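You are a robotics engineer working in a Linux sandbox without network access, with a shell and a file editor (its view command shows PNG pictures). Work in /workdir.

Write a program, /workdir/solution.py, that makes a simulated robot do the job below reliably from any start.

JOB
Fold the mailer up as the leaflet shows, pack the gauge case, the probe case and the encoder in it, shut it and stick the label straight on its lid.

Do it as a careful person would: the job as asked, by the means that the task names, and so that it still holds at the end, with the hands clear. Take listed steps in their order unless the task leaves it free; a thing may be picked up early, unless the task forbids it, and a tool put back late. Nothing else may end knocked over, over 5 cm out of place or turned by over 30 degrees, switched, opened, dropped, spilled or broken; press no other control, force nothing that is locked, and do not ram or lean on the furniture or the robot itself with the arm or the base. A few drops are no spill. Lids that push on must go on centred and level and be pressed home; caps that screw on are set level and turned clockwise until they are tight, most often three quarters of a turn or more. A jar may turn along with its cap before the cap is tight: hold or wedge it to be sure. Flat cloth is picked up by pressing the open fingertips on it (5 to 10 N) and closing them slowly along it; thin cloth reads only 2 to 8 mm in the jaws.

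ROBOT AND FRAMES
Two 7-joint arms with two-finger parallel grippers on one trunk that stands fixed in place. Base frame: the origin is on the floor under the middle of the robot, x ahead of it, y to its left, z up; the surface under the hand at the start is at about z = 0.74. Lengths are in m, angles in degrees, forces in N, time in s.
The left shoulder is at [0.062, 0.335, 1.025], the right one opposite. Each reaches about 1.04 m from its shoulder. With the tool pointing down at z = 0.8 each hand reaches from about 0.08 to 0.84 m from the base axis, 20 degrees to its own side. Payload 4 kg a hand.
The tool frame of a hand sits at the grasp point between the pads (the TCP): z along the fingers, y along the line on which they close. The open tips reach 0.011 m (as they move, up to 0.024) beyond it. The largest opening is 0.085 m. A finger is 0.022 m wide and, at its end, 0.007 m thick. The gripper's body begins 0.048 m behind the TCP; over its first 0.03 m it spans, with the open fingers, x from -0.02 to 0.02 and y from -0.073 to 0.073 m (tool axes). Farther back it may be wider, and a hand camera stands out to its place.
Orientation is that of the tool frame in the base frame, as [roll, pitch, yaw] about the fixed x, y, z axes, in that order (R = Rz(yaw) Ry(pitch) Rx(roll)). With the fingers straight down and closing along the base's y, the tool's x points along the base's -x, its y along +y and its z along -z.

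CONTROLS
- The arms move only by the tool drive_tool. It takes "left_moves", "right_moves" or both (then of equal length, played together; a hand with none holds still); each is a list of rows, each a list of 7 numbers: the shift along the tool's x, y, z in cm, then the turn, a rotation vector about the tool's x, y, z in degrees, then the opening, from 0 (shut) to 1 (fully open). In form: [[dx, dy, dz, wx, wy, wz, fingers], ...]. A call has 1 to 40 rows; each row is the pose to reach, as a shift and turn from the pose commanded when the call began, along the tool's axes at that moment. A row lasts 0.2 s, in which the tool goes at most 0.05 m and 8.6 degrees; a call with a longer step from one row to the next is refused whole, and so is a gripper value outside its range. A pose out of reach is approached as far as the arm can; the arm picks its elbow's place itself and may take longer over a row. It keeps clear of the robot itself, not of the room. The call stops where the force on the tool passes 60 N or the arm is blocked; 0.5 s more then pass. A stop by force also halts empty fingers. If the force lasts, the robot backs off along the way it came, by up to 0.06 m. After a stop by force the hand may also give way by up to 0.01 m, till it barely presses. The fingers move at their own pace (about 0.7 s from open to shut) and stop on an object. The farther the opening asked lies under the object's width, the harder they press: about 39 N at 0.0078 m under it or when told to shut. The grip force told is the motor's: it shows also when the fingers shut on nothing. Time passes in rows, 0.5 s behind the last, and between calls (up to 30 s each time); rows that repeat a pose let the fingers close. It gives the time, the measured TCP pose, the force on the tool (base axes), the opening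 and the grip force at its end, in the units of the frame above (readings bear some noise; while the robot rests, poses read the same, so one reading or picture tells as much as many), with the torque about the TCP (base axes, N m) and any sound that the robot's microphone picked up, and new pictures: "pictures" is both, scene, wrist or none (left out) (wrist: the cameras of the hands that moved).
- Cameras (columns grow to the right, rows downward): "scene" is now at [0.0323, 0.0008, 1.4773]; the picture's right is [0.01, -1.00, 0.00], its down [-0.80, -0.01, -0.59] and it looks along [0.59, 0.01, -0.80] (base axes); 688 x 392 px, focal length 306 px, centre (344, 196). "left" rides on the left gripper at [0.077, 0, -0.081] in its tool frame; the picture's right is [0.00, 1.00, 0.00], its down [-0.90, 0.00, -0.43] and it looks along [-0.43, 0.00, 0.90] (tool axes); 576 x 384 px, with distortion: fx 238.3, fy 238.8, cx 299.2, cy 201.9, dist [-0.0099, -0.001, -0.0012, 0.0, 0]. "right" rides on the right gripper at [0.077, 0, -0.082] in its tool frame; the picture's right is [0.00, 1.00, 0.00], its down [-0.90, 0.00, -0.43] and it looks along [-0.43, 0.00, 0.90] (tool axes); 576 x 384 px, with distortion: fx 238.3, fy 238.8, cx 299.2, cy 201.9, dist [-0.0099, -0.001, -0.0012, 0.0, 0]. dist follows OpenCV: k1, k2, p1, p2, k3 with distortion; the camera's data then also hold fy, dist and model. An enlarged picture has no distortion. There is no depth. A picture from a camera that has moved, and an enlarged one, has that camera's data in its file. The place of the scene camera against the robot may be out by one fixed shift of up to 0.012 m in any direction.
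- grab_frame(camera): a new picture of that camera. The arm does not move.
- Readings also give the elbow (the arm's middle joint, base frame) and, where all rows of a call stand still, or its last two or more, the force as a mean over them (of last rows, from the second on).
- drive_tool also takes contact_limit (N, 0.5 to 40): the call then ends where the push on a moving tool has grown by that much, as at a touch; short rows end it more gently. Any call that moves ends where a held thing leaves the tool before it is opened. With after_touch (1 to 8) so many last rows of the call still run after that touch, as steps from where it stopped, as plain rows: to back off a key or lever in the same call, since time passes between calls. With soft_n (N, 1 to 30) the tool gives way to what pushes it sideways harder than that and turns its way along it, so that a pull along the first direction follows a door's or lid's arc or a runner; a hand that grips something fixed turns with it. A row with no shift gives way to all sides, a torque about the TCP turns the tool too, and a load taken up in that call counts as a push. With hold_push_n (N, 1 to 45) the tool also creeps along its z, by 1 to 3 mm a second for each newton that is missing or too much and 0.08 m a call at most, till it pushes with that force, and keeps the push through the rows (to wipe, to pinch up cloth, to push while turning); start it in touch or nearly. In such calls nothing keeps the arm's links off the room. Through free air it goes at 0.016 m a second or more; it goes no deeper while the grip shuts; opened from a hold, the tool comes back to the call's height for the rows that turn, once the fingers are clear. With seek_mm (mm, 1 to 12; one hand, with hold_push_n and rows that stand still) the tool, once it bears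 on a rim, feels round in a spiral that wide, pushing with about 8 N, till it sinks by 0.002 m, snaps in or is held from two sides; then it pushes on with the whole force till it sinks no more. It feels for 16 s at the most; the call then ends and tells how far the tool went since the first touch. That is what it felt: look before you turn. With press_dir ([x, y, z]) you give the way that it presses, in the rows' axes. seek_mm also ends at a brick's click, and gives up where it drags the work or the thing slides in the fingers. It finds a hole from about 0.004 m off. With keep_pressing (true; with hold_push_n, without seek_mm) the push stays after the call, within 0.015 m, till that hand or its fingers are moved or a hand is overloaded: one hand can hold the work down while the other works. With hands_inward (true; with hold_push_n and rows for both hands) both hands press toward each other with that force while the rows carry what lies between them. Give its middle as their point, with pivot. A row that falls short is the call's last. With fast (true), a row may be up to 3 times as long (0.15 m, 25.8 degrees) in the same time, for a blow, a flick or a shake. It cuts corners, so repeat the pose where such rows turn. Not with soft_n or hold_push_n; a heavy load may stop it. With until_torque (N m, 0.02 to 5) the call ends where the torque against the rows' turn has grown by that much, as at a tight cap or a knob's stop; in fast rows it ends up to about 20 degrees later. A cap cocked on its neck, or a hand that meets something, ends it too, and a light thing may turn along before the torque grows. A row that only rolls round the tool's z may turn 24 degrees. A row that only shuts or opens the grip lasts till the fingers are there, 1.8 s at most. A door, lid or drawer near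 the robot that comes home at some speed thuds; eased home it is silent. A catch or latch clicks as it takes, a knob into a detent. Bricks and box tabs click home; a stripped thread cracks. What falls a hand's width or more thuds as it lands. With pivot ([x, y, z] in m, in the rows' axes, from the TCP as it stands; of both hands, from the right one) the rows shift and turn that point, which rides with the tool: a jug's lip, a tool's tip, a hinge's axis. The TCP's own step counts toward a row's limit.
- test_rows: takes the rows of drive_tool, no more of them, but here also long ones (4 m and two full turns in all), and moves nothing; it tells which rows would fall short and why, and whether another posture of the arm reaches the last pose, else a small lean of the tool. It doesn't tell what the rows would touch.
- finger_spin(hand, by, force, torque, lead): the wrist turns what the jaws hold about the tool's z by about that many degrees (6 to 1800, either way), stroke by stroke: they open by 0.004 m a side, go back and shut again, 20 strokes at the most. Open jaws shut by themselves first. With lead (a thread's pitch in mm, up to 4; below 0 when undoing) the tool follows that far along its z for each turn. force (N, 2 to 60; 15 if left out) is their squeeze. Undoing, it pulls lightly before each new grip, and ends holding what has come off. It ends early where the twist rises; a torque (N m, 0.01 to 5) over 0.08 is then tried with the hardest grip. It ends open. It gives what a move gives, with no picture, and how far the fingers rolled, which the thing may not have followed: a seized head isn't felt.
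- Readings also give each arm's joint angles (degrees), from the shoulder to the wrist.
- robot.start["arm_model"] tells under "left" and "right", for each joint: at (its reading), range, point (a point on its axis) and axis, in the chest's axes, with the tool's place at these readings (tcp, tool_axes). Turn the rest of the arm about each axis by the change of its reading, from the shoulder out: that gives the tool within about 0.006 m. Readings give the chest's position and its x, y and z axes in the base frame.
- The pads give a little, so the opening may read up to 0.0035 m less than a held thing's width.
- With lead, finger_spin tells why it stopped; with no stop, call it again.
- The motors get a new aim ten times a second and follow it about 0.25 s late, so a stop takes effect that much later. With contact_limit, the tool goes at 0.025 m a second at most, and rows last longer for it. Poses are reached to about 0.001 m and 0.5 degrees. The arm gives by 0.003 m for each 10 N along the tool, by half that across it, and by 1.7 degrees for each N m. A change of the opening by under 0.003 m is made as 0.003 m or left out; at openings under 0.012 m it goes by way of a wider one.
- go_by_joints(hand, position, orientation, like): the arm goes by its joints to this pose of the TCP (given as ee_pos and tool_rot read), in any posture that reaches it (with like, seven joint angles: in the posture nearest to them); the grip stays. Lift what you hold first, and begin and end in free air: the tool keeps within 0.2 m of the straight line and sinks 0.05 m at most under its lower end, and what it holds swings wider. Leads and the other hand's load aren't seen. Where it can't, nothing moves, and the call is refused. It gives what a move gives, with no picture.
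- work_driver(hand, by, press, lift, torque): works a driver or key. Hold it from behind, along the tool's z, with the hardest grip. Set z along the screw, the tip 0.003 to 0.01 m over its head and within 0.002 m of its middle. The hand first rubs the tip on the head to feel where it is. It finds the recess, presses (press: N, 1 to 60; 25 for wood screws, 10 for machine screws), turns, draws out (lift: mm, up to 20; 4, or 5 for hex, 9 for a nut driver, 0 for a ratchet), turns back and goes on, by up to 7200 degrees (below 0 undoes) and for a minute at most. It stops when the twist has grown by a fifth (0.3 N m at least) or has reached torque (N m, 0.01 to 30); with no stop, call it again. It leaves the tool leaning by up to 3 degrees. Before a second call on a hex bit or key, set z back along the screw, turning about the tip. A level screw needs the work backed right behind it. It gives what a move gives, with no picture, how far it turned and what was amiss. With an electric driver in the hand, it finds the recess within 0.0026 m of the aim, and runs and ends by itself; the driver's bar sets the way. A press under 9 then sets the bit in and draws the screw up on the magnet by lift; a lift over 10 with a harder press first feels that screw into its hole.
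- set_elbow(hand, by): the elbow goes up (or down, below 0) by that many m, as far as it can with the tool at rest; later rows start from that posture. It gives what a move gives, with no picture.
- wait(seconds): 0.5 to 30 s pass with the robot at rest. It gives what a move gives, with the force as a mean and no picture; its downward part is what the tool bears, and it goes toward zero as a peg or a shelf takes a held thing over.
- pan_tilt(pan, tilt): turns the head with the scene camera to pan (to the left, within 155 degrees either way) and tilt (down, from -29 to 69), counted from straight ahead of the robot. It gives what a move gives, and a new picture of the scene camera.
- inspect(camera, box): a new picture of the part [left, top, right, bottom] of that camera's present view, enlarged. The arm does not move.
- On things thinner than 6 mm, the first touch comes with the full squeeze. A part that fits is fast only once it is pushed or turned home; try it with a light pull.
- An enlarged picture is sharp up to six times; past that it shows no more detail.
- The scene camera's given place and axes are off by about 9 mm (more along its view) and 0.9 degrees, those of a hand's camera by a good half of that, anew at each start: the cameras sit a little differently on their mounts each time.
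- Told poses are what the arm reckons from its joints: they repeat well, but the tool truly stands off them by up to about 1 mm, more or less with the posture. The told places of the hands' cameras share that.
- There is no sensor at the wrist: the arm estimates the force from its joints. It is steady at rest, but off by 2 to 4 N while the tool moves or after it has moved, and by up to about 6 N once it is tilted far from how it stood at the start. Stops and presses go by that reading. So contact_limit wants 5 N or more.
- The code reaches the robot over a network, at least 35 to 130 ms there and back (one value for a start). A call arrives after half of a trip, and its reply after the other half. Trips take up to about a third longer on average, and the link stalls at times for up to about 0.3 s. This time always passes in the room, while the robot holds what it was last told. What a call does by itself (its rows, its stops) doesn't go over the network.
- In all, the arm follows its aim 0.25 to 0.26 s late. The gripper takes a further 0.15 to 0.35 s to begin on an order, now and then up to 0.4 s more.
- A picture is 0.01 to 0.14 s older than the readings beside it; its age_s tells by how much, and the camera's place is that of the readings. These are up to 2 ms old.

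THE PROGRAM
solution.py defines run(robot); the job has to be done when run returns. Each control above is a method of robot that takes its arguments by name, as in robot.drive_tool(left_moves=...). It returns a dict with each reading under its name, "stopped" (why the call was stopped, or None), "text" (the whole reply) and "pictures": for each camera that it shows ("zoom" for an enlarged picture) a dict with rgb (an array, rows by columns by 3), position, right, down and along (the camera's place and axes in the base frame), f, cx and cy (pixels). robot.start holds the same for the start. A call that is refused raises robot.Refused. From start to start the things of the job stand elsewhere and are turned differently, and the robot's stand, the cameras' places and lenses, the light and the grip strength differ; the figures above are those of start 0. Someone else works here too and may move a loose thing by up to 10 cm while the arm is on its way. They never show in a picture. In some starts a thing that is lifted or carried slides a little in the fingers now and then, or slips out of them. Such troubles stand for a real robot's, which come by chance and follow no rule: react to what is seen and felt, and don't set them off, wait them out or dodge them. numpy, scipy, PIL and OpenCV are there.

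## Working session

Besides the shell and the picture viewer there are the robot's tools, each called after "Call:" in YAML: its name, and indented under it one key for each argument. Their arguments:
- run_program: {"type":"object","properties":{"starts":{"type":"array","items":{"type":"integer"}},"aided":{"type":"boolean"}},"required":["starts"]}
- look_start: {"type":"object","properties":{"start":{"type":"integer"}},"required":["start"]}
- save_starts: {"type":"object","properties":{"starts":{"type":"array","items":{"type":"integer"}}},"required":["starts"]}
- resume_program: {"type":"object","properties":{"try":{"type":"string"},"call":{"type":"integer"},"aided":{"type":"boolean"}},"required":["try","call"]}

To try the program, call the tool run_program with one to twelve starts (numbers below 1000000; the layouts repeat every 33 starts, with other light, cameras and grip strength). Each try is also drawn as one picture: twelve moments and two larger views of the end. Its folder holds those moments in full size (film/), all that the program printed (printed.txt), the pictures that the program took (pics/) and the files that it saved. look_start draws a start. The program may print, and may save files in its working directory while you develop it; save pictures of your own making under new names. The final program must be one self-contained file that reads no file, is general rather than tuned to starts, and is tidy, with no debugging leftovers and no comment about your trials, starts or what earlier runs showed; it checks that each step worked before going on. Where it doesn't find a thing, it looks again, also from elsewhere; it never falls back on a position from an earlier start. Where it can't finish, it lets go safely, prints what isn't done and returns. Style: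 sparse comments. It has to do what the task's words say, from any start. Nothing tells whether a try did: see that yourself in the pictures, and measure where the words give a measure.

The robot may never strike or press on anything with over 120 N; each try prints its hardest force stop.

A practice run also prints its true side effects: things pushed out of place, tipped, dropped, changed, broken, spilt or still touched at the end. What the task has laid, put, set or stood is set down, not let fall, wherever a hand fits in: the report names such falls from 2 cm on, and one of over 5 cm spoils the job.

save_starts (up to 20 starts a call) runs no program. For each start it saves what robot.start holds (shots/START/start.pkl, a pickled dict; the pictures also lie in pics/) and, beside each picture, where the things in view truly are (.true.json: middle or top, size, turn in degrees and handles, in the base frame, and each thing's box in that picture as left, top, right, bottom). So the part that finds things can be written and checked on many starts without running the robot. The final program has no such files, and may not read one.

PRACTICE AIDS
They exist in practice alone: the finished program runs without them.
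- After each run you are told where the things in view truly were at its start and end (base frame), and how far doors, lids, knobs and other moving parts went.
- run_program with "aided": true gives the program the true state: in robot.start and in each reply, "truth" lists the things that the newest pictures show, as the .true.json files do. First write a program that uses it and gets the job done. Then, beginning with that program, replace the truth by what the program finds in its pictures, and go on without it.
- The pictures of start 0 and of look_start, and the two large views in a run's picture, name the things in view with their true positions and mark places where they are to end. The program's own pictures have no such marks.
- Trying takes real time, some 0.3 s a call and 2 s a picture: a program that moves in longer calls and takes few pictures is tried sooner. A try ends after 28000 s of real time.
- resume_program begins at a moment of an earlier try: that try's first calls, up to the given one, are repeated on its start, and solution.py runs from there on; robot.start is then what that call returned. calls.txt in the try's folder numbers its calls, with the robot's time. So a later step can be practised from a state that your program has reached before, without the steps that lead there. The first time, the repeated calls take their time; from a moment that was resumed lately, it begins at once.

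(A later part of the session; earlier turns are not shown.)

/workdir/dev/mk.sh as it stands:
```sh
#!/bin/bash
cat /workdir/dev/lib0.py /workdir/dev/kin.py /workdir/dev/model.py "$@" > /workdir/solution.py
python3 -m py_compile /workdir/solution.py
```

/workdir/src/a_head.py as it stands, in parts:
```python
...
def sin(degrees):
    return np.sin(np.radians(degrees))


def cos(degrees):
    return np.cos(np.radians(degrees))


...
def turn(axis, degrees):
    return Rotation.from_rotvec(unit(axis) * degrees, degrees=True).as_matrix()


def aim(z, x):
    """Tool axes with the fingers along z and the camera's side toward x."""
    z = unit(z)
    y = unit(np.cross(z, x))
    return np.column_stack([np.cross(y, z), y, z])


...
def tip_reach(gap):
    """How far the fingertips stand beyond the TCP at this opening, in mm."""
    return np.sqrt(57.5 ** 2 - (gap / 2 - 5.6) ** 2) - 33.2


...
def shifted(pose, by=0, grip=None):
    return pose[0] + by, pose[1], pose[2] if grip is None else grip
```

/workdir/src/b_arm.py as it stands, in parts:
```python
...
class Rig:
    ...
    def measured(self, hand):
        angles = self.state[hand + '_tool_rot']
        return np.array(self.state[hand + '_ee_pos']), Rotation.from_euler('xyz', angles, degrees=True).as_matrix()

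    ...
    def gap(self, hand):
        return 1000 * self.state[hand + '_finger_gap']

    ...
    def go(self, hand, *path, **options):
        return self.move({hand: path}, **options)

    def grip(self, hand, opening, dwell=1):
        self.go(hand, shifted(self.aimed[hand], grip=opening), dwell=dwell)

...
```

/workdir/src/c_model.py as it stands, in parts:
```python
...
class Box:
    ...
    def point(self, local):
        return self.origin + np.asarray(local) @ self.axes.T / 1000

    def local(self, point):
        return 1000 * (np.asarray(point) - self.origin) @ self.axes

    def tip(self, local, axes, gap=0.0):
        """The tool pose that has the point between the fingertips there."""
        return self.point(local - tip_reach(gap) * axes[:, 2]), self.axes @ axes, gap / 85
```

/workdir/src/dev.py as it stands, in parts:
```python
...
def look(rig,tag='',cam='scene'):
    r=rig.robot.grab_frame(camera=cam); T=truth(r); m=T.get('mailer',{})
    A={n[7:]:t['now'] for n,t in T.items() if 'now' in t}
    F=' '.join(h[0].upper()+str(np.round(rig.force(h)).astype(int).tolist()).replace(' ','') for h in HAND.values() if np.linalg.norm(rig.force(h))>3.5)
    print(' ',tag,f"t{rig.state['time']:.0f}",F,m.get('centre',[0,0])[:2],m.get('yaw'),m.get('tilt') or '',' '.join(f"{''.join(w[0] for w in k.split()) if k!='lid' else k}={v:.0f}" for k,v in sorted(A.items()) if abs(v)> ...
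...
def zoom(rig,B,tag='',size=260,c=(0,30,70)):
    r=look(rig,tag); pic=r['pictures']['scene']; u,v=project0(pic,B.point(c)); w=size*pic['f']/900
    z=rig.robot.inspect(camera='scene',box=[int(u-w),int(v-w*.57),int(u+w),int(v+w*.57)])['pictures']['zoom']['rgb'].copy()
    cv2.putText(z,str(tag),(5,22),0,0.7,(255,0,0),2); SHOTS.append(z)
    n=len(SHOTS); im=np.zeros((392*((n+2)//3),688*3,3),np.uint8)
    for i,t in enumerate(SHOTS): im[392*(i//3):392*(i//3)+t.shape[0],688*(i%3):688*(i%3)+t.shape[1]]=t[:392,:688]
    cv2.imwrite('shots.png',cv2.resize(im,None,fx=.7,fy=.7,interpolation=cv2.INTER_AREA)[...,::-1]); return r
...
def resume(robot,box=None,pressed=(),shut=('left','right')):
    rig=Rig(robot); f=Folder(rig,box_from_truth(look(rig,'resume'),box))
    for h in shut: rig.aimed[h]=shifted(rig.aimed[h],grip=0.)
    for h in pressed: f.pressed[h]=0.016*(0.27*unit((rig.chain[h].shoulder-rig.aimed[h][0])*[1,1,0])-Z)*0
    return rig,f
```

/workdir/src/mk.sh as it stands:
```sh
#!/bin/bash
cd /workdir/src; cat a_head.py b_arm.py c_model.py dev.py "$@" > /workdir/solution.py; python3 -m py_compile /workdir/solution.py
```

```bash
cd /workdir; cat src/c_model.py; cat src/dev.py; cat src/d_fold.py; cat src/t1.py
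```

```text
class Panel:
    """A flap of the mailer: a point on its crease, and unit vectors outward, along the crease and to its inner face."""

    def __init__(self, origin, out, side, normal):
        self.origin, self.out, self.side, self.normal = origin, out, side, normal

    def at(self, out, side=0.0, normal=0.0):
        return self.origin + out * self.out + side * self.side + normal * self.normal

    def next(self, length, fold):
        return Panel(self.at(length), self.out * cos(fold) + self.normal * sin(fold), self.side,
                     self.normal * cos(fold) - self.out * sin(fold))

    def beside(self, width, fold):
        return Panel(self.origin, self.side, self.out, self.normal).next(width, fold)

    def behind(self, out, side, axes):
        """Where the shut fingertips are when they touch the outer face there."""
        return self.at(out, side, -1.5 - np.abs(self.normal @ axes[:, :2]) @ [11, 7.5])


def wall(end, fold, side=1):
    """The front (-1) or back (1) wall."""
    return Panel(1.5 * Z, end * Y, side * X, Z).next(66.4, fold)


def ear(end, side, wall_fold, fold):
    return wall(end, wall_fold, side).beside(104.9, fold)


def lid(fold, side=1, wall_fold=90):
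    return wall(1, wall_fold, side).next(75, fold)


def side_wall(side, fold):
    return Panel(1.5 * Z, side * X, Y, Z).next(108.4, fold)


class Box:
    """Where the mailer's bottom lies."""

    def __init__(self, x, y, yaw):
        self.origin, self.yaw, self.axes = np.array([x, y, TABLE]), yaw, turn(Z, yaw)

    def point(self, local):
        return self.origin + np.asarray(local) @ self.axes.T / 1000

    def local(self, point):
        return 1000 * (np.asarray(point) - self.origin) @ self.axes

    def tip(self, local, axes, gap=0.0):
        """The tool pose that has the point between the fingertips there."""
        return self.point(local - tip_reach(gap) * axes[:, 2]), self.axes @ axes, gap / 85


def TRACE(rig, hand, what, pose=None):
    print('   >', hand[0], what, '' if pose is None else np.round(1000*(rig.measured(hand)[0]-pose[0])).tolist())
def truth(r): return {t['name']:t for t in r.get('truth',[])}
def project0(pic,P):
    d=np.asarray(P,float)-pic['position']; z=d@pic['along']
    return np.stack([pic['cx']+pic['f']*(d@pic['right'])/z, pic['cy']+pic['f']*(d@pic['down'])/z],-1)
def box_from_truth(r, old=None):
    T=truth(r)
    if 'mailer' not in T: return old
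    m=T['mailer']; a=m['yaw']
    P={'mailer front wall':(0,-66.4),'mailer back wall':(0,66.4),'mailer left outer wall':(-108.4,0),'mailer right outer wall':(108.4,0)}
    for n,s in (('left',-1),('right',1)):
        o=T.get(f'mailer {n} outer wall')
        if o and abs(o['now'])<3: P[f'mailer {n} wall top']=(s*183.4,0); P[f'mailer {n} inner wall']=(s*190.1,0)
    P={k:v for k,v in P.items() if k in T}
    A=np.array(list(P.values())+[(0,0)])/1000; Q=np.array([T[k]['pivot'][:2] for k in P]+[m['centre'][:2]])
    fit=least_squares(lambda v:np.r_[(A@turn(Z,v[2])[:2,:2].T+v[:2]-Q).ravel(),(v[2]-a)*.001],[*m['centre'][:2],a]).x
    return Box(*fit)
def look(rig,tag='',cam='scene'):
    r=rig.robot.grab_frame(camera=cam); T=truth(r); m=T.get('mailer',{})
    A={n[7:]:t['now'] for n,t in T.items() if 'now' in t}
    F=' '.join(h[0].upper()+str(np.round(rig.force(h)).astype(int).tolist()).replace(' ','') for h in HAND.values() if np.linalg.norm(rig.force(h))>3.5)
    print(' ',tag,f"t{rig.state['time']:.0f}",F,m.get('centre',[0,0])[:2],m.get('yaw'),m.get('tilt') or '',' '.join(f"{''.join(w[0] for w in k.split()) if k!='lid' else k}={v:.0f}" for k,v in sorted(A.items()) if abs(v)>1.5 and not (k.endswith('ear') and 83<v<92.5))); return r
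def qs(rig): print('   q',*[f"{h[0]}{np.round(rig.state[h+'_joint angles']).astype(int).tolist()} ey{rig.state[h+'_elbow'][1]:.2f}" for h in HAND.values()])
SHOTS=[]
def zoom(rig,B,tag='',size=260,c=(0,30,70)):
    r=look(rig,tag); pic=r['pictures']['scene']; u,v=project0(pic,B.point(c)); w=size*pic['f']/900
    z=rig.robot.inspect(camera='scene',box=[int(u-w),int(v-w*.57),int(u+w),int(v+w*.57)])['pictures']['zoom']['rgb'].copy()
    cv2.putText(z,str(tag),(5,22),0,0.7,(255,0,0),2); SHOTS.append(z)
    n=len(SHOTS); im=np.zeros((392*((n+2)//3),688*3,3),np.uint8)
    for i,t in enumerate(SHOTS): im[392*(i//3):392*(i//3)+t.shape[0],688*(i%3):688*(i%3)+t.shape[1]]=t[:392,:688]
    cv2.imwrite('shots.png',cv2.resize(im,None,fx=.7,fy=.7,interpolation=cv2.INTER_AREA)[...,::-1]); return r
def tipnow(rig,B,h): p,R=rig.measured(h); return B.local(p+R[:,2]*tip_reach(rig.gap(h))/1000).round(1).tolist()


def resume(robot,box=None,pressed=(),shut=('left','right')):
    rig=Rig(robot); f=Folder(rig,box_from_truth(look(rig,'resume'),box))
    for h in shut: rig.aimed[h]=shifted(rig.aimed[h],grip=0.)
    for h in pressed: f.pressed[h]=0.016*(0.27*unit((rig.chain[h].shoulder-rig.aimed[h][0])*[1,1,0])-Z)*0
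    return rig,f


class Folder:
    """The strokes that fold the mailer. One hand holds its bottom down while the other works."""

    def __init__(self, rig, box):
        self.rig, self.box = rig, box
        self.pressed = {}

    def relocate(self):
        self.box = box_from_truth(look(self.rig, 'loc'), self.box)

    def hold(self, hand, x, y, axes, newtons=28, height=0.93):
        rig = self.rig
        touch = 3 + np.abs(axes[2, :2]) @ [11, 4]
        path = [self.box.tip((x, y, touch) - back * axes[:, 2], axes) for back in (100, 4, 0)]
        rig.approach(hand, path, height)
        rig.go(hand, *path[1:])
        self.pressed[hand] = rig.press(hand, newtons)
        self.relocate()

    def release(self, hand, back=0.10):
        rig = self.rig
        touching = shifted(rig.aimed[hand], -self.pressed.pop(hand))
        rig.go(hand, touching, shifted(touching, 0.004 * Z), step=0.01)
        rig.go(hand, shifted(touching, -back * touching[1][:, 2]))

    def pry_front_wall(self):
        rig, axes = self.rig, lean(0, 0, -Y)
        rig.approach('right', [self.box.tip((25, -165, 60), axes), self.box.tip((25, -60, 60), axes)])
        self.hold('left', 25, 100, lean(-22, 15, -X))
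        box = self.box
        rig.go('right', box.tip((25, -160, 8), axes), box.tip((25, -160, -1), axes), step=0.02)
        arc = [wall(-1, a).at(68, 25) - (0, 11, 2.5 + 0.4 * max(0, a - 35)) for a in (0, 5, 10, 20, 30, 40, 50, 60)]
        arc += [wall(-1, a).behind(55, 25, axes) for a in (80, 90)]
        rig.go('right', box.tip(arc[0], axes), step=0.006)
        rig.go('right', *(box.tip(p, axes) for p in arc[1:]), step=0.008)
        look(rig, 'pried')
        rig.go('right', box.tip((25, -150, 50), axes), box.tip((25, -150, 95), axes))
        self.relocate()

    def crack_back_crease(self):
        """With the back wall held down, swing the bottom up by the front wall."""
        rig, box = self.rig, self.box

        def pinch(swing, slope, gap=0.0, out=50, aside=0):
            hinge = np.array([25, 66.4 - 132.8 * cos(swing), 1.5 + 132.8 * sin(swing)])
            along, across = np.array([0, -cos(slope), sin(slope)]), np.array([0, sin(slope), cos(slope)])
            return box.tip(hinge + out * along + aside * across, aim(-along, -X), gap)

        take = [pinch(0, 65, 70, 110, -12), pinch(0, 65, 70, 48, -12), pinch(0, 65, 30, 48, 0), pinch(0, 65)]
        up = [pinch(swing, 65 + swing / 2) for swing in range(10, 81, 10)]
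        rig.approach('right', take + up, 0.88)
        rig.go('right', *take[1:], dwell=2, step=0.02); look(rig, f"pinched {rig.gap('right')}"); qs(rig)
        rig.go('right', *up, step=0.015); zoom(rig, box, 'swung')
        rig.go('right', *up[-2:2:-1], step=0.015)
        self.release('left', 0.05)
        rig.go('left', rig.chain['left'].within_reach(shifted(rig.aimed['left'], np.array([0, 0.20, 0.12]))))
        rig.go('right', *up[2::-1], pinch(0, 55), step=0.015)
        rig.go('right', pinch(0, 55, 50), pinch(0, 55, 50), pinch(0, 55, 50, 110))
        self.relocate()

    def fold_back_wall(self):
        """Carry the lid up by its wing, slide down its back and press the wall over."""
        rig = self.rig
        self.hold('right', 35, -34, lean(15, -18, -Y))
        box, axes = self.box, lean(-50, 0, Y)

        def carry(wall_fold, lid_fold=0, aside=0):
            panel = lid(lid_fold, 1, wall_fold)
            return box.tip(panel.at(104, -160 - aside, -12) + 22 * axes[:, 2], axes)

        def behind(panel, out, side, x, y):
            return box.tip(panel.behind(out, side, lean(x, y, Y)), lean(x, y, Y))

        up = [shifted(carry(14, 0, 60), 0.04 * Z), carry(14, 0, 40), carry(14), *(carry(a) for a in range(20, 101, 10))]
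        down = [behind(wall(1, 102), *key) for key in ((160, -125, -42, 8), (130, -90, -32, 12), (95, -60, -22, 15), (60, -35, -12, 16))]
        over = [behind(wall(1, a), 58, -35, -12, 20) for a in (115, 130, 145, 160)]
        out = [behind(lid(-25, 1, 112), 30, -60, -22, 15), behind(lid(-22, 1, 106), 70, -100, -35, 10),
               carry(98, -22), carry(80, -30), carry(80, -30, 60)]
        rig.approach('left', up + down + over + out)
        rig.go('left', *up[1:], step=0.02)
        rig.go('left', *down, *over, step=0.015)
        rig.press('left', 40); look(rig, 'pressed')
        rig.go('left', *over[::-1], *out, step=0.015)
        self.release('right', 0.09); self.relocate()

    def fold_front_wall(self):
        rig = self.rig
        self.hold('right', 45, 30, lean(20, -5, -Y), height=0.87)
        box, axes = self.box, lean(0, -15, -Y)

        def under(fold, away=0):
            return box.tip(wall(-1, fold).at(75, -30, -1.5) + axes @ (11 + away, 0, 20), axes)

        def behind(fold):
            tool = lean(np.interp(fold, [75, 120], [0, -20]), np.interp(fold, [75, 120], [-15, 0]), -Y)
            return box.tip(wall(-1, fold).behind(np.interp(fold, [75, 120], [55, 62]), -30, tool), tool)

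        up = [shifted(under(30, 20), 0.06 * Z), under(30, 20), *(under(a) for a in range(30, 71, 10))]
        over = [behind(a) for a in range(85, 161, 15)]
        rig.approach('left', up + over)
        rig.go('left', *up[1:], *over, step=0.015); look(rig, 'over')
        rig.press('left', 22); look(rig, 'pressed')
        rig.go('left', *over[::-1], box.tip((-30, -105, 60), axes), box.tip((-30, -115, 110), axes), step=0.02)
        self.relocate()

    def fold_ear(self, end, side):
        """Sweep an ear round until it lies against the inside of its wall."""
        rig, box, hand = self.rig, self.box, HAND[side]

        def behind(fold, flex=0):
            x, y = (15, 0) if end < 0 else (np.interp(fold, [15, 80], [50, 15]), np.interp(fold, [0, 60], [0, -10]))
            tool = lean(side * x, y, -Y)
            return box.tip(ear(end, side, 85 - flex, fold).behind(48, np.interp(fold, [0, 90], [30, 13]), tool), tool)

        if end < 0:
            entry = [shifted(behind(-58), 0.085 * Z), behind(-58), behind(-40)]
        else:
            entry = [box.tip((side * x, 128, z), lean(side * 50, 0, -Y)) for x, z in ((205, 90), (185, 40), (140, 32))]
        sweep = [behind(fold, np.interp(fold, [90, 170], [0, 4])) for fold in range(-25, 171, 15)]
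        back = [behind(fold) for fold in range(150, 69, -20)]
        rig.approach(hand, entry + sweep + back, 0.87)
        rig.go(hand, *entry[1:], step=0.02)
        rig.go(hand, *sweep, step=0.015, dwell=1); look(rig, 'swept')
        rig.go(hand, *back, shifted(back[-1], box.axes @ (0.03 * side, 0, 0.095)))
        self.relocate()

    def nudge_walls(self, side):
        """A crease stops short of its rest on the side it comes from, so let both walls come from inside."""
        rig, box, hand = self.rig, self.box, HAND[side]
        axes = lean(side * 15, 0, -Y)
        front = [box.tip(p, axes) for p in ((side * 60, -105, 110), (side * 60, -105, 55), wall(-1, 99, side).behind(56, 60, axes))]
        rig.approach(hand, front, 0.87)
        rig.go(hand, *front[1:], *front[1::-1], step=0.02)
        axes = lean(side * 45, -5, -Y)

        def behind(wall_fold, lid_fold, aside=0):
            return box.tip(lid(lid_fold, side, wall_fold).at(152, 97 + aside, -12) + 22 * axes[:, 2], axes)

        back = [behind(60, -32, 90), behind(60, -32), behind(75, -30), behind(90, -25), behind(90, -5), behind(90, 14)]
        rig.approach(hand, back, 0.90)
        rig.go(hand, *back[1:], step=0.02); look(rig,'lid pushed')
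        rig.go(hand, behind(90, 0), behind(82, -8), behind(82, -8, 110), step=0.012)
        self.relocate()

    def pry_side(self, side):
        """Lift the edge of a side flap off the table by friction, so far that it stays up."""
        rig, box, hand = self.rig, self.box, HAND[side]
        axes = lean(0, 0, side * X)
        entry = [(272, 60), (272, 8), (271, -1)]
        arc = [(190 + 65 * cos(a), 65 * sin(a) - 1 - 0.3 * max(0, a - 35)) for a in (0, 5, 10, 20, 30, 40, 50, 60)]
        path = [box.tip((side * (x + 11), 0, z), axes) for x, z in (*entry, *arc, (205, 52), (265, 45), (275, 90))]
        rig.approach(hand, path, 0.87)
        rig.go(hand, *path[1:3], step=0.02)
        rig.go(hand, path[3], step=0.006)
        rig.go(hand, *path[4:-2], step=0.008); look(rig, 'pried')
        rig.go(hand, *path[-2:])
        self.relocate()

    def roll_side(self, side):
        """Raise a side flap, roll it over the ears between the jaws and rock its tabs into their slots."""
        rig, box, hand = self.rig, self.box, HAND[side]

        def jaws(lead, trail, shut=False):
            """The pose with the two fingertips at these (X, Z)."""
            lead, trail = (np.array([side * x, 0, z]) for x, z in (lead, trail))
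            return box.tip((lead + trail) / 2, aim(np.cross(Y, side * (trail - lead)), -Y), np.linalg.norm(trail - lead))

        def leading(x, z, gap=0.01):
            return jaws((x, z), (x + gap * cos(42), z - gap * sin(42)))

        up = [leading(*key) for key in ((280, 90), (275, 11), (240, 13), (215, 22), (203, 32), (192, 51), (178, 68),
                                        (160, 81, 20), (140, 90, 40), (122, 94, 40), (106, 94.5, 40))]
        over = [leading(92, 88, 40), leading(85, 78, 38)]
        down = [jaws(*key) for key in (((74, 88), (112, 53)), ((69, 85), (111, 52)), ((71, 75), (110, 52)), ((75, 66), (110, 52)),
                                       ((83, 56), (110, 52)), ((90, 49), (110, 49)), ((95, 46), (110, 46)), ((99, 45), (110, 45)))]
        pivot, pinch = box.point((side * 110, 0, 46)), shifted(down[-1], grip=0.0)
        rocks = [turn(box.axes @ Y, side * tilt) for tilt in (10, 0, -8)]
        rocks = [(pivot + Q @ (pinch[0] - pivot), Q @ pinch[1], 0.0) for Q in rocks]
        rig.approach(hand, up + over + down + rocks, 0.87)
        rig.go(hand, up[1])
        for i in (2, 5, 8): self.stroke(hand, *up[i:i+3]); look(rig, 'up')
        for k in over: self.stroke(hand, k, dwell=1); look(rig, 'over')
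        for k in down: self.stroke(hand, k, dwell=1); look(rig, f'down {rig.gap(hand):.0f}')
        rig.go(hand, pinch, dwell=3); look(rig, f'pinch {rig.gap(hand):.1f} {rig.clicks}')
        for k in rocks: rig.go(hand, k, swing=4, dwell=1); look(rig, f'rock {rig.gap(hand):.1f} {rig.clicks}')
        rig.grip(hand, 0.4)
        rig.go(hand, shifted(rig.aimed[hand], 0.12 * Z))
        self.relocate()

    def stroke(self, hand, *path, limit=32, **options):
        if self.rig.go(hand, *path, step=0.01, contact_limit=limit, **options):
            raise Failed('a fold met more resistance than it should')

def run(robot):
    rig,f=resume(robot,pressed=['left'])
    f.pry_side(1); f.roll_side(1); zoom(rig,f.box,'rolled')
```

Call:
resume_program:
  try: "031_start9"
  call: 108
  aided: true

```text
start 9: the program ran to its end; ended at 300 s after 53 calls; force stops 0; side effects: pk mailer is still touched; picture: runs/032_start9/film.png
truly, at the start (base frame, m): mailer middle [0.535, 0.012, 0.741], turned -88.0 degrees; gauge case middle [0.569, 0.414, 0.748], turned -107.0 degrees; mailer inside top [0.539, 0.012, 0.743], turned -88.0 degrees; probe case middle [0.703, 0.259, 0.748], turned -161.0 degrees; encoder middle [0.857, 0.192, 0.748], turned 159.0 degrees; label middle [0.756, -0.344, 0.815], turned -51.0 degrees; mailer right front ear middle [0.438, -0.128, 0.741], turned to -0.0 degrees (shut 90.0, open 0.0); mailer left front ear middle [0.427, 0.142, 0.741], turned to -0.0 degrees (shut 90.0, open 0.0); mailer right wall top middle [0.543, -0.175, 0.741], turned to 0.0 degrees (shut 90.0, open 0.0); mailer right outer wall middle [0.541, -0.134, 0.741], turned to -0.0 degrees (shut 90.0, open 0.0); mailer right inner wall middle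 [0.545, -0.215, 0.741], turned to 0.0 degrees (shut 90.0, open 0.0); mailer left wall top middle [0.527, 0.198, 0.741], turned to 0.0 degrees (shut 90.0, open 0.0); mailer left inner wall middle [0.525, 0.239, 0.741], turned to 0.0 degrees (shut 90.0, open 0.0); mailer left outer wall middle [0.529, 0.157, 0.741], turned to -0.0 degrees (shut 90.0, open 0.0); mailer front wall middle [0.431, 0.007, 0.741], turned to 0.0 degrees (shut 90.0, open 0.0); mailer right back ear middle [0.643, -0.119, 0.741], turned to 0.0 degrees (shut 90.0, open 0.0)
truly, at the end (base frame, m): mailer middle [0.532, 0.014, 0.741], turned -90.0 degrees; gauge case middle [0.569, 0.414, 0.748], turned -107.0 degrees; mailer inside top [0.536, 0.014, 0.743], turned -90.0 degrees; probe case middle [0.703, 0.259, 0.748], turned -161.0 degrees; label middle [0.756, -0.344, 0.815], turned -51.0 degrees; mailer left front ear middle [0.495, 0.119, 0.778], turned to 89.2 degrees (shut 90.0, open 0.0); mailer left back ear middle [0.57, 0.12, 0.78], turned to 89.0 degrees (shut 90.0, open 0.0); mailer front wall middle [0.465, 0.013, 0.779], turned to 90.0 degrees (shut 90.0, open 0.0); mailer back wall middle [0.601, 0.014, 0.779], turned to 85.2 degrees (shut 90.0, open 0.0); mailer right lid wing middle [0.613, -0.111, 0.881], turned to 0.1 degrees (shut 90.0, open 0.0); mailer right inner wall middle [0.533, -0.108, 0.822], turned to 73.1 degrees (shut 90.0, open 0.0); mailer left outer wall middle [0.531, 0.16, 0.742], turned to 0.1 degrees (shut 90.0, open 0.0); mailer right wall top middle [0.533, -0.142, 0.804], turned to 31.5 degrees (shut 90.0, open 0.0); mailer lid middle [0.612, 0.015, 0.881], turned to -2.0 degrees (shut 90.0, open 0.0); mailer left wall top middle [0.53, 0.201, 0.742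], turned to -0.1 degrees (shut 90.0, open 0.0); mailer right front ear middle [0.496, -0.092, 0.778], turned to 89.0 degrees (shut 90.0, open 0.0)
truly, parts that move: mailer right front ear turns from 90 (shut) to 0 (open) degrees: -0 at the start, -38.6 to 170.2 on the way, 89 at the end; mailer left front ear turns from 90 (shut) to 0 (open) degrees: -0 at the start, -0 to 89.4 on the way, 89.2 at the end; mailer right wall top turns from 90 (shut) to 0 (open) degrees: 0 at the start, -0.2 to 59.4 on the way, 31.5 at the end; mailer right outer wall turns from 90 (shut) to 0 (open) degrees: -0 at the start, -0 to 90.4 on the way, 88.9 at the end; mailer right inner wall turns from 90 (shut) to 0 (open) degrees: 0 at the start, -0.2 to 127.8 on the way, 73.1 at the end; mailer left wall top turns from 90 (shut) to 0 (open) degrees: 0 at the start, -0.1 to 0 on the way, -0.1 at the end; mailer left inner wall turns from 90 (shut) to 0 (open) degrees: 0 at the start, -0.1 to 0 on the way, -0.1 at the end; mailer left outer wall turns from 90 (shut) to 0 (open) degrees: -0 at the start, -0 to 0.2 on the way, 0.1 at the end
  resume t229 L[-2,-1,27] [0.531, 0.011] -89.0  bw=86 fw=90 lid=-2
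   > r by joints 0.0 0.0 
  pried t250 L[-2,1,26] [0.532, 0.014] -89.0  bw=86 fw=90 riw=57 row=8 rwt=11
  loc t252 L[-2,1,26] [0.532, 0.014] -89.0  bw=86 fw=90 lid=-2 riw=27
   > r by joints 1.3 1.8 
  up t270 L[-2,1,26] R[-1,-5,-1] [0.532, 0.014] -89.0  bw=86 fw=90 lid=-2 riw=54 row=8 rwt=10
  up t273 L[-2,1,26] R[-2,-3,1] [0.532, 0.014] -89.0  bw=86 fw=90 riw=48 row=49 rwt=9
  up t275 L[-2,1,26] [0.532, 0.014] -89.0  bw=85 fw=90 riw=45 row=84 rwt=8
  over t277 L[-1,1,26] R[0,-6,4] [0.532, 0.014] -89.0  bw=85 fw=90 riw=52 row=90 rwt=14
  over t278 L[-1,1,26] R[0,-3,4] [0.532, 0.014] -89.0  bw=85 fw=90 riw=58 row=90 rwt=40
  down 52 t279 L[-1,1,26] [0.532, 0.014] -89.0  bw=85 fw=90 riw=48 row=90 rwt=31
  down 52 t280 L[-1,1,26] [0.532, 0.014] -89.0  bw=85 fw=90 riw=52 row=90 rwt=34
  down 44 t282 L[-1,0,26] [0.532, 0.014] -89.0  bw=85 fw=90 riw=65 row=90 rwt=39
  down 36 t283 L[-1,1,26] [0.532, 0.014] -89.0  bw=85 fw=90 riw=76 row=90 rwt=41
  down 28 t284 L[-1,1,26] R[0,-1,4] [0.532, 0.014] -89.0  bw=85 fw=90 riw=98 row=90 rwt=42
  down 20 t285 L[-1,1,26] R[0,-1,5] [0.532, 0.014] -89.0  bw=85 fw=90 riw=119 row=90 rwt=38
  down 15 t287 L[-1,1,26] R[0,2,4] [0.532, 0.014] -89.0  bw=85 fw=90 riw=128 row=90 rwt=39
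  down 13 t288 L[-1,1,26] R[1,3,3] [0.532, 0.014] -89.0  bw=85 fw=90 riw=127 row=90 rwt=44
  pinch 8.8 0 t291 L[-2,1,26] [0.532, 0.014] -90.0  bw=85 fw=90 riw=122 row=90 rwt=58
  rock 12.8 0 t292 L[-2,1,27] R[2,2,3] [0.532, 0.014] -90.0  bw=85 fw=90 riw=125 row=90 rwt=48
  rock 8.8 0 t294 L[-1,1,26] [0.532, 0.014] -90.0  bw=85 fw=90 riw=121 row=90 rwt=58
  rock 11.5 0 t295 L[-1,1,27] R[-1,-8,1] [0.532, 0.014] -90.0  bw=85 fw=90 riw=120 row=90 rwt=59
  loc t299 L[-2,1,26] [0.532, 0.014] -90.0  bw=85 fw=90 lid=-2 riw=73 rwt=32
  rolled t299 L[-2,1,26] [0.532, 0.014] -90.0  bw=85 fw=90 lid=-2 riw=73 rwt=32
```

```bash
cd /workdir; cut -c1-110 runs/032_start9/calls.txt | sed -n '118,140p'
```

```text
118 251.6 s grab_frame
119 253.7 s drive_tool
120 263.2 s go_by_joints
121 265.0 s drive_tool
122 266.2 s drive_tool
123 269.9 s drive_tool
124 269.9 s grab_frame
125 272.8 s drive_tool
126 272.8 s grab_frame
127 275.4 s drive_tool
128 275.4 s grab_frame
129 276.8 s drive_tool
130 276.9 s grab_frame
131 278.2 s drive_tool
132 278.3 s grab_frame
133 279.4 s drive_tool
134 279.4 s grab_frame
135 280.4 s drive_tool
136 280.5 s grab_frame
137 281.5 s drive_tool
138 281.6 s grab_frame
139 282.8 s drive_tool
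140 282.8 s grab_frame
```

```bash
cd /workdir; cat > src/t1.py <<'EOF'

def run(robot):
    rig,f=resume(robot,pressed=['left'],shut=['left'])
    box,side,hand=f.box,1,'right'; self=f
    def jaws(lead, trail, shut=False):
        lead, trail = (np.array([side * x, 0, z]) for x, z in (lead, trail))
        return box.tip((lead + trail) / 2, aim(np.cross(Y, side * (trail - lead)), -Y), np.linalg.norm(trail - lead))
    def leading(x, z, gap=0.01, t=42):
        return jaws((x, z), (x + gap * cos(t), z - gap * sin(t)))
    def lead_now():
        p,R=rig.measured(hand); g=rig.gap(hand); c=p+R[:,2]*tip_reach(g)/1000
        return sorted([box.local(c+s*R[:,1]*g/2000).round(0)[[0,2]].astype(int).tolist() for s in (1,-1)])
    for k in ((97,90),(96,82),(96,76),(96,70),(94,78),(85,80)):
        rig.go(hand,leading(*k,40),step=.01,dwell=1); look(rig,f'{k} {lead_now()}')
    down = [jaws(*key) for key in (((74, 80), (112, 53)),  ((71, 72), (110, 52)), ((75, 64), (110, 52)),
                                       ((83, 56), (110, 52)), ((90, 49), (110, 49)), ((95, 46), (110, 46)), ((99, 45), (110, 45)))]
    pivot, pinch = box.point((side * 110, 0, 46)), shifted(down[-1], grip=0.0)
    rocks = [turn(box.axes @ Y, side * tilt) for tilt in (10, 0, -8)]
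    rocks = [(pivot + Q @ (pinch[0] - pivot), Q @ pinch[1], 0.0) for Q in rocks]
    for k in down: rig.go(hand, k,step=.01, dwell=1); look(rig, f'down {lead_now()}')
    rig.go(hand, pinch, dwell=3); look(rig, f'pinch {rig.gap(hand):.1f} {rig.clicks}')
    for k in rocks: rig.go(hand, k, swing=4, dwell=1); look(rig, f'rock {rig.gap(hand):.1f} {rig.clicks}')
    rig.grip(hand, 0.4)
    rig.go(hand, shifted(rig.aimed[hand], 0.12 * Z)); zoom(rig,f.box,'rolled')
EOF
src/mk.sh d_fold.py t1.py
```

```text
(no output)
```

Call:
resume_program:
  try: "032_start9"
  call: 128
  aided: true

```text
start 9: the program ran to its end; ended at 304 s after 39 calls; force stops 0; side effects: pk mailer is still touched; picture: runs/033_start9/film.png
truly, at the start (base frame, m): mailer middle [0.535, 0.012, 0.741], turned -88.0 degrees; gauge case middle [0.569, 0.414, 0.748], turned -107.0 degrees; mailer inside top [0.539, 0.012, 0.743], turned -88.0 degrees; probe case middle [0.703, 0.259, 0.748], turned -161.0 degrees; encoder middle [0.857, 0.192, 0.748], turned 159.0 degrees; label middle [0.756, -0.344, 0.815], turned -51.0 degrees; mailer right front ear middle [0.438, -0.128, 0.741], turned to -0.0 degrees (shut 90.0, open 0.0); mailer left front ear middle [0.427, 0.142, 0.741], turned to -0.0 degrees (shut 90.0, open 0.0); mailer right wall top middle [0.543, -0.175, 0.741], turned to 0.0 degrees (shut 90.0, open 0.0); mailer right outer wall middle [0.541, -0.134, 0.741], turned to -0.0 degrees (shut 90.0, open 0.0); mailer right inner wall middle [0.545, -0.215, 0.741], turned to 0.0 degrees (shut 90.0, open 0.0); mailer left wall top middle [0.527, 0.198, 0.741], turned to 0.0 degrees (shut 90.0, open 0.0); mailer left inner wall middle [0.525, 0.239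, 0.741], turned to 0.0 degrees (shut 90.0, open 0.0); mailer left outer wall middle [0.529, 0.157, 0.741], turned to -0.0 degrees (shut 90.0, open 0.0); mailer front wall middle [0.431, 0.007, 0.741], turned to 0.0 degrees (shut 90.0, open 0.0); mailer right back ear middle [0.643, -0.119, 0.741], turned to 0.0 degrees (shut 90.0, open 0.0)
truly, at the end (base frame, m): mailer middle [0.532, 0.013, 0.741], turned -89.0 degrees; gauge case middle [0.569, 0.414, 0.748], turned -107.0 degrees; mailer inside top [0.536, 0.014, 0.743], turned -89.0 degrees; probe case middle [0.703, 0.259, 0.748], turned -161.0 degrees; label middle [0.756, -0.344, 0.815], turned -51.0 degrees; mailer left front ear middle [0.494, 0.118, 0.778], turned to 89.2 degrees (shut 90.0, open 0.0); mailer left back ear middle [0.57, 0.119, 0.78], turned to 89.0 degrees (shut 90.0, open 0.0); mailer front wall middle [0.465, 0.013, 0.779], turned to 90.0 degrees (shut 90.0, open 0.0); mailer back wall middle [0.601, 0.014, 0.779], turned to 85.7 degrees (shut 90.0, open 0.0); mailer right lid wing middle [0.612, -0.111, 0.881], turned to 0.1 degrees (shut 90.0, open 0.0); mailer left outer wall middle [0.53, 0.159, 0.742], turned to 0.1 degrees (shut 90.0, open 0.0); mailer right inner wall middle [0.533, -0.108, 0.82], turned to 78.3 degrees (shut 90.0, open 0.0); mailer right wall top middle [0.533, -0.142, 0.804], turned to 29.8 degrees (shut 90.0, open 0.0); mailer lid middle [0.611, 0.014, 0.881], turned to -2.2 degrees (shut 90.0, open 0.0); mailer left wall top middle [0.53, 0.2, 0.742], turned to -0.1 degrees (shut 90.0, open 0.0); mailer tuck flap middle [0.622, 0.014, 0.979], turned to 0.0 degrees (shut 90.0, open 0.0)
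truly, parts that move: mailer right front ear turns from 90 (shut) to 0 (open) degrees: -0 at the start, -0 to 90.1 on the way, 89 at the end; mailer left front ear turns from 90 (shut) to 0 (open) degrees: -0 at the start, -0 to 89.4 on the way, 89.2 at the end; mailer right wall top turns from 90 (shut) to 0 (open) degrees: 0 at the start, -0.2 to 59.3 on the way, 29.8 at the end; mailer right outer wall turns from 90 (shut) to 0 (open) degrees: -0 at the start, -0 to 90.4 on the way, 89.1 at the end; mailer right inner wall turns from 90 (shut) to 0 (open) degrees: 0 at the start, -0.2 to 139.1 on the way, 78.3 at the end; mailer left wall top turns from 90 (shut) to 0 (open) degrees: 0 at the start, -0.1 to 0 on the way, -0.1 at the end; mailer left inner wall turns from 90 (shut) to 0 (open) degrees: 0 at the start, -0.1 to 0 on the way, -0.1 at the end; mailer left outer wall turns from 90 (shut) to 0 (open) degrees: -0 at the start, -0 to 0.1 on the way, 0.1 at the end
  resume t276 L[-2,1,27] R[-2,-2,2] [0.532, 0.014] -90.0  bw=85 fw=90 riw=46 row=84 rwt=8
  (97, 90) [[97, 92], [127, 65]] t277 L[-2,1,27] R[-1,-4,4] [0.532, 0.014] -90.0  bw=85 fw=90 riw=45 row=90 rwt=8
  (96, 82) [[94, 87], [125, 59]] t278 L[-2,1,27] R[-1,-2,9] [0.532, 0.014] -90.0  bw=85 fw=90 riw=62 row=90 rwt=13
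  (96, 76) [[95, 80], [125, 53]] t280 L[-2,1,27] R[1,-1,9] [0.532, 0.014] -90.0  bw=85 fw=90 riw=92 row=89 rwt=14
  (96, 70) [[95, 73], [125, 45]] t281 L[-2,1,27] R[0,0,5] [0.532, 0.014] -90.0  bw=85 fw=90 riw=114 row=84 rwt=10
  (94, 78) [[94, 78], [124, 51]] t282 L[-2,1,27] [0.532, 0.014] -90.0  bw=85 fw=90 riw=102 row=82 rwt=8
  (85, 80) [[84, 80], [114, 53]] t283 L[-2,1,27] [0.532, 0.014] -90.0  bw=85 fw=90 riw=95 row=86 rwt=7
  down [[74, 80], [112, 53]] t285 L[-2,1,27] [0.532, 0.014] -90.0  bw=85 fw=90 lid=-2 riw=93 row=86 rwt=6
  down [[71, 72], [111, 52]] t286 L[-2,1,27] [0.532, 0.014] -90.0  bw=85 fw=90 riw=102 row=88 rwt=7
  down [[75, 64], [111, 52]] t288 L[-2,1,27] R[0,1,4] [0.532, 0.014] -90.0  bw=85 fw=90 riw=113 row=88 rwt=9
  down [[85, 55], [110, 51]] t289 L[-2,1,27] [0.532, 0.014] -90.0  bw=85 fw=90 riw=134 row=89 rwt=8
  down [[88, 50], [109, 50]] t291 L[-2,1,27] R[0,2,4] [0.532, 0.014] -90.0  bw=85 fw=90 riw=139 row=90 rwt=13
  down [[91, 48], [109, 49]] t292 L[-2,1,27] R[0,3,7] [0.532, 0.014] -90.0  bw=86 fw=90 riw=135 row=90 rwt=24
  down [[94, 48], [110, 48]] t294 L[-1,1,27] R[0,4,5] [0.532, 0.014] -90.0  bw=86 fw=90 riw=131 row=90 rwt=35
  pinch 10.1 0 t296 L[-2,1,27] R[-1,2,4] [0.532, 0.014] -90.0  bw=86 fw=90 riw=125 row=90 rwt=53
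  rock 12.4 0 t297 L[-2,1,28] R[1,5,3] [0.532, 0.014] -90.0  bw=86 fw=90 riw=124 row=90 rwt=49
  rock 9.2 0 t299 L[-1,1,27] R[0,1,4] [0.532, 0.014] -90.0  bw=86 fw=90 riw=122 row=90 rwt=58
  rock 12.1 0 t300 L[-1,1,27] R[-1,-5,4] [0.532, 0.014] -90.0  bw=86 fw=90 riw=120 row=90 rwt=59
  rolled t304 L[-1,1,27] [0.532, 0.013] -89.0  bw=86 fw=90 lid=-2 riw=78 rwt=30
```

```bash
cd /workdir; cat > src/t1.py <<'EOF'

def run(robot):
    rig,f=resume(robot,pressed=['left'],shut=['left'])
    box,side,hand=f.box,1,'right'; self=f
    def jaws(lead, trail, shut=False):
        lead, trail = (np.array([side * x, 0, z]) for x, z in (lead, trail))
        return box.tip((lead + trail) / 2, aim(np.cross(Y, side * (trail - lead)), -Y), np.linalg.norm(trail - lead))
    def leading(x, z, gap=0.01, t=42):
        return jaws((x, z), (x + gap * cos(t), z - gap * sin(t)))
    def lead_now():
        p,R=rig.measured(hand); g=rig.gap(hand); c=p+R[:,2]*tip_reach(g)/1000
        return sorted([box.local(c+s*R[:,1]*g/2000).round(0)[[0,2]].astype(int).tolist() for s in (1,-1)])
    rig.go(hand,*(leading(*k) for k in ((160, 80, 20), (140, 87, 40), (122, 90, 40))),step=.01)
    for k in ((106,90,40),(96,87,40),(87,81,40),(83,72,38,42),(85,63,30,32),(89,56,24,20),(93,51,18,8)):
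        rig.go(hand,leading(*k),step=.01,dwell=1); look(rig,f'{k[:2]} {lead_now()}')
    down = [jaws(*key) for key in (((96, 47), (110, 47)), ((99, 45), (110, 45)))]
    pivot, pinch = box.point((side * 110, 0, 46)), shifted(down[-1], grip=0.0)
    rocks = [turn(box.axes @ Y, side * tilt) for tilt in (10, 0, -8)]
    rocks = [(pivot + Q @ (pinch[0] - pivot), Q @ pinch[1], 0.0) for Q in rocks]
    for k in down: rig.go(hand, k,step=.01, dwell=1); look(rig, f'down {lead_now()}')
    rig.go(hand, pinch, dwell=3); look(rig, f'pinch {rig.gap(hand):.1f} {rig.clicks}')
    for k in rocks: rig.go(hand, k, swing=4, dwell=1); look(rig, f'rock {rig.gap(hand):.1f} {rig.clicks}')
    rig.grip(hand, 0.4)
    rig.go(hand, shifted(rig.aimed[hand], 0.12 * Z)); zoom(rig,f.box,'rolled')
EOF
src/mk.sh d_fold.py t1.py
```

```text
(no output)
```

Call:
resume_program:
  try: "032_start9"
  call: 126
  aided: true

```text
start 9: the program ran to its end; ended at 297 s after 32 calls; force stops 0; side effects: pk mailer is still touched; picture: runs/034_start9/film.png
truly, at the start (base frame, m): mailer middle [0.535, 0.012, 0.741], turned -88.0 degrees; gauge case middle [0.569, 0.414, 0.748], turned -107.0 degrees; mailer inside top [0.539, 0.012, 0.743], turned -88.0 degrees; probe case middle [0.703, 0.259, 0.748], turned -161.0 degrees; encoder middle [0.857, 0.192, 0.748], turned 159.0 degrees; label middle [0.756, -0.344, 0.815], turned -51.0 degrees; mailer right front ear middle [0.438, -0.128, 0.741], turned to -0.0 degrees (shut 90.0, open 0.0); mailer left front ear middle [0.427, 0.142, 0.741], turned to -0.0 degrees (shut 90.0, open 0.0); mailer right wall top middle [0.543, -0.175, 0.741], turned to 0.0 degrees (shut 90.0, open 0.0); mailer right outer wall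 middle [0.541, -0.134, 0.741], turned to -0.0 degrees (shut 90.0, open 0.0); mailer right inner wall middle [0.545, -0.215, 0.741], turned to 0.0 degrees (shut 90.0, open 0.0); mailer left wall top middle [0.527, 0.198, 0.741], turned to 0.0 degrees (shut 90.0, open 0.0); mailer left inner wall middle [0.525, 0.239, 0.741], turned to 0.0 degrees (shut 90.0, open 0.0); mailer left outer wall middle [0.529, 0.157, 0.741], turned to -0.0 degrees (shut 90.0, open 0.0); mailer front wall middle [0.431, 0.007, 0.741], turned to 0.0 degrees (shut 90.0, open 0.0); mailer right back ear middle [0.643, -0.119, 0.741], turned to 0.0 degrees (shut 90.0, open 0.0)
truly, at the end (base frame, m): mailer middle [0.532, 0.013, 0.741], turned -89.0 degrees; gauge case middle [0.569, 0.414, 0.748], turned -107.0 degrees; mailer inside top [0.536, 0.013, 0.743], turned -89.0 degrees; probe case middle [0.703, 0.259, 0.748], turned -161.0 degrees; label middle [0.756, -0.344, 0.815], turned -51.0 degrees; mailer left front ear middle [0.494, 0.118, 0.778], turned to 89.2 degrees (shut 90.0, open 0.0); mailer left back ear middle [0.57, 0.119, 0.78], turned to 89.0 degrees (shut 90.0, open 0.0); mailer front wall middle [0.465, 0.013, 0.779], turned to 90.0 degrees (shut 90.0, open 0.0); mailer back wall middle [0.601, 0.014, 0.779], turned to 85.6 degrees (shut 90.0, open 0.0); mailer right lid wing middle [0.613, -0.111, 0.881], turned to 0.1 degrees (shut 90.0, open 0.0); mailer left outer wall middle [0.53, 0.159, 0.742], turned to 0.1 degrees (shut 90.0, open 0.0); mailer right inner wall middle [0.533, -0.108, 0.821], turned to 75.9 degrees (shut 90.0, open 0.0); mailer right wall top middle [0.533, -0.142, 0.804], turned to 30.4 degrees (shut 90.0, open 0.0); mailer lid middle [0.611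, 0.014, 0.881], turned to -2.1 degrees (shut 90.0, open 0.0); mailer tuck flap middle [0.623, 0.014, 0.979], turned to 0.0 degrees (shut 90.0, open 0.0); mailer left wall top middle [0.53, 0.2, 0.742], turned to -0.1 degrees (shut 90.0, open 0.0)
truly, parts that move: mailer right front ear turns from 90 (shut) to 0 (open) degrees: -0 at the start, -0 to 90.1 on the way, 89.6 at the end; mailer left front ear turns from 90 (shut) to 0 (open) degrees: -0 at the start, -0 to 89.4 on the way, 89.2 at the end; mailer right wall top turns from 90 (shut) to 0 (open) degrees: 0 at the start, -0.2 to 59.2 on the way, 30.4 at the end; mailer right outer wall turns from 90 (shut) to 0 (open) degrees: -0 at the start, -0 to 90.4 on the way, 89.1 at the end; mailer right inner wall turns from 90 (shut) to 0 (open) degrees: 0 at the start, -0.2 to 134.9 on the way, 75.9 at the end; mailer left wall top turns from 90 (shut) to 0 (open) degrees: 0 at the start, -0.1 to 0 on the way, -0.1 at the end; mailer left inner wall turns from 90 (shut) to 0 (open) degrees: 0 at the start, -0.1 to 0 on the way, -0.1 at the end; mailer left outer wall turns from 90 (shut) to 0 (open) degrees: -0 at the start, -0 to 0.1 on the way, 0.1 at the end
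  resume t274 L[-2,1,27] R[0,-4,2] [0.531, 0.014] -89.0  bw=85 fw=90 riw=49 row=49 rwt=9
  (106, 90) [[105, 91], [135, 64]] t277 L[-2,1,27] R[-1,-3,5] [0.532, 0.014] -90.0  bw=85 fw=90 riw=57 row=82 rwt=11
  (96, 87) [[95, 89], [124, 62]] t278 L[-2,1,27] R[-1,-2,5] [0.532, 0.014] -90.0  bw=85 fw=90 riw=59 row=88 rwt=12
  (87, 81) [[87, 83], [117, 56]] t279 L[-2,1,27] R[0,-5,6] [0.532, 0.014] -90.0  bw=85 fw=90 riw=71 row=90 rwt=20
  (83, 72) [[81, 73], [109, 47]] t280 L[-2,1,27] R[0,-1,5] [0.532, 0.014] -90.0  bw=85 fw=90 riw=90 row=90 rwt=24
  (85, 63) [[84, 63], [110, 47]] t282 L[-2,1,27] R[-1,-1,3] [0.532, 0.014] -90.0  bw=85 fw=90 riw=112 row=89 rwt=22
  (89, 56) [[87, 55], [111, 47]] t283 L[-2,1,27] [0.532, 0.014] -90.0  bw=85 fw=90 riw=129 row=89 rwt=18
  (93, 51) [[91, 52], [109, 49]] t285 L[-2,1,27] R[-2,2,3] [0.532, 0.014] -90.0  bw=85 fw=90 riw=135 row=90 rwt=22
  down [[93, 49], [110, 49]] t286 L[-2,1,27] R[0,2,6] [0.532, 0.014] -90.0  bw=85 fw=90 riw=132 row=90 rwt=31
  down [[95, 48], [109, 48]] t287 L[-1,1,27] R[0,3,5] [0.532, 0.014] -90.0  bw=85 fw=90 riw=129 row=90 rwt=39
  pinch 9.2 0 t289 L[-2,1,27] R[-1,1,4] [0.532, 0.014] -90.0  bw=86 fw=90 riw=124 row=90 rwt=55
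  rock 12.8 0 t290 L[-2,1,27] R[1,6,3] [0.532, 0.014] -90.0  bw=86 fw=90 riw=125 row=90 rwt=48
  rock 9.2 0 t292 L[-2,1,27] R[1,0,4] [0.532, 0.014] -90.0  bw=86 fw=90 riw=122 row=90 rwt=58
  rock 11.5 0 t293 L[-1,1,27] R[-2,-4,2] [0.532, 0.014] -89.0  bw=86 fw=90 riw=120 row=90 rwt=59
  rolled t297 L[-1,1,27] [0.532, 0.013] -89.0  bw=86 fw=90 lid=-2 riw=76 rwt=30
```

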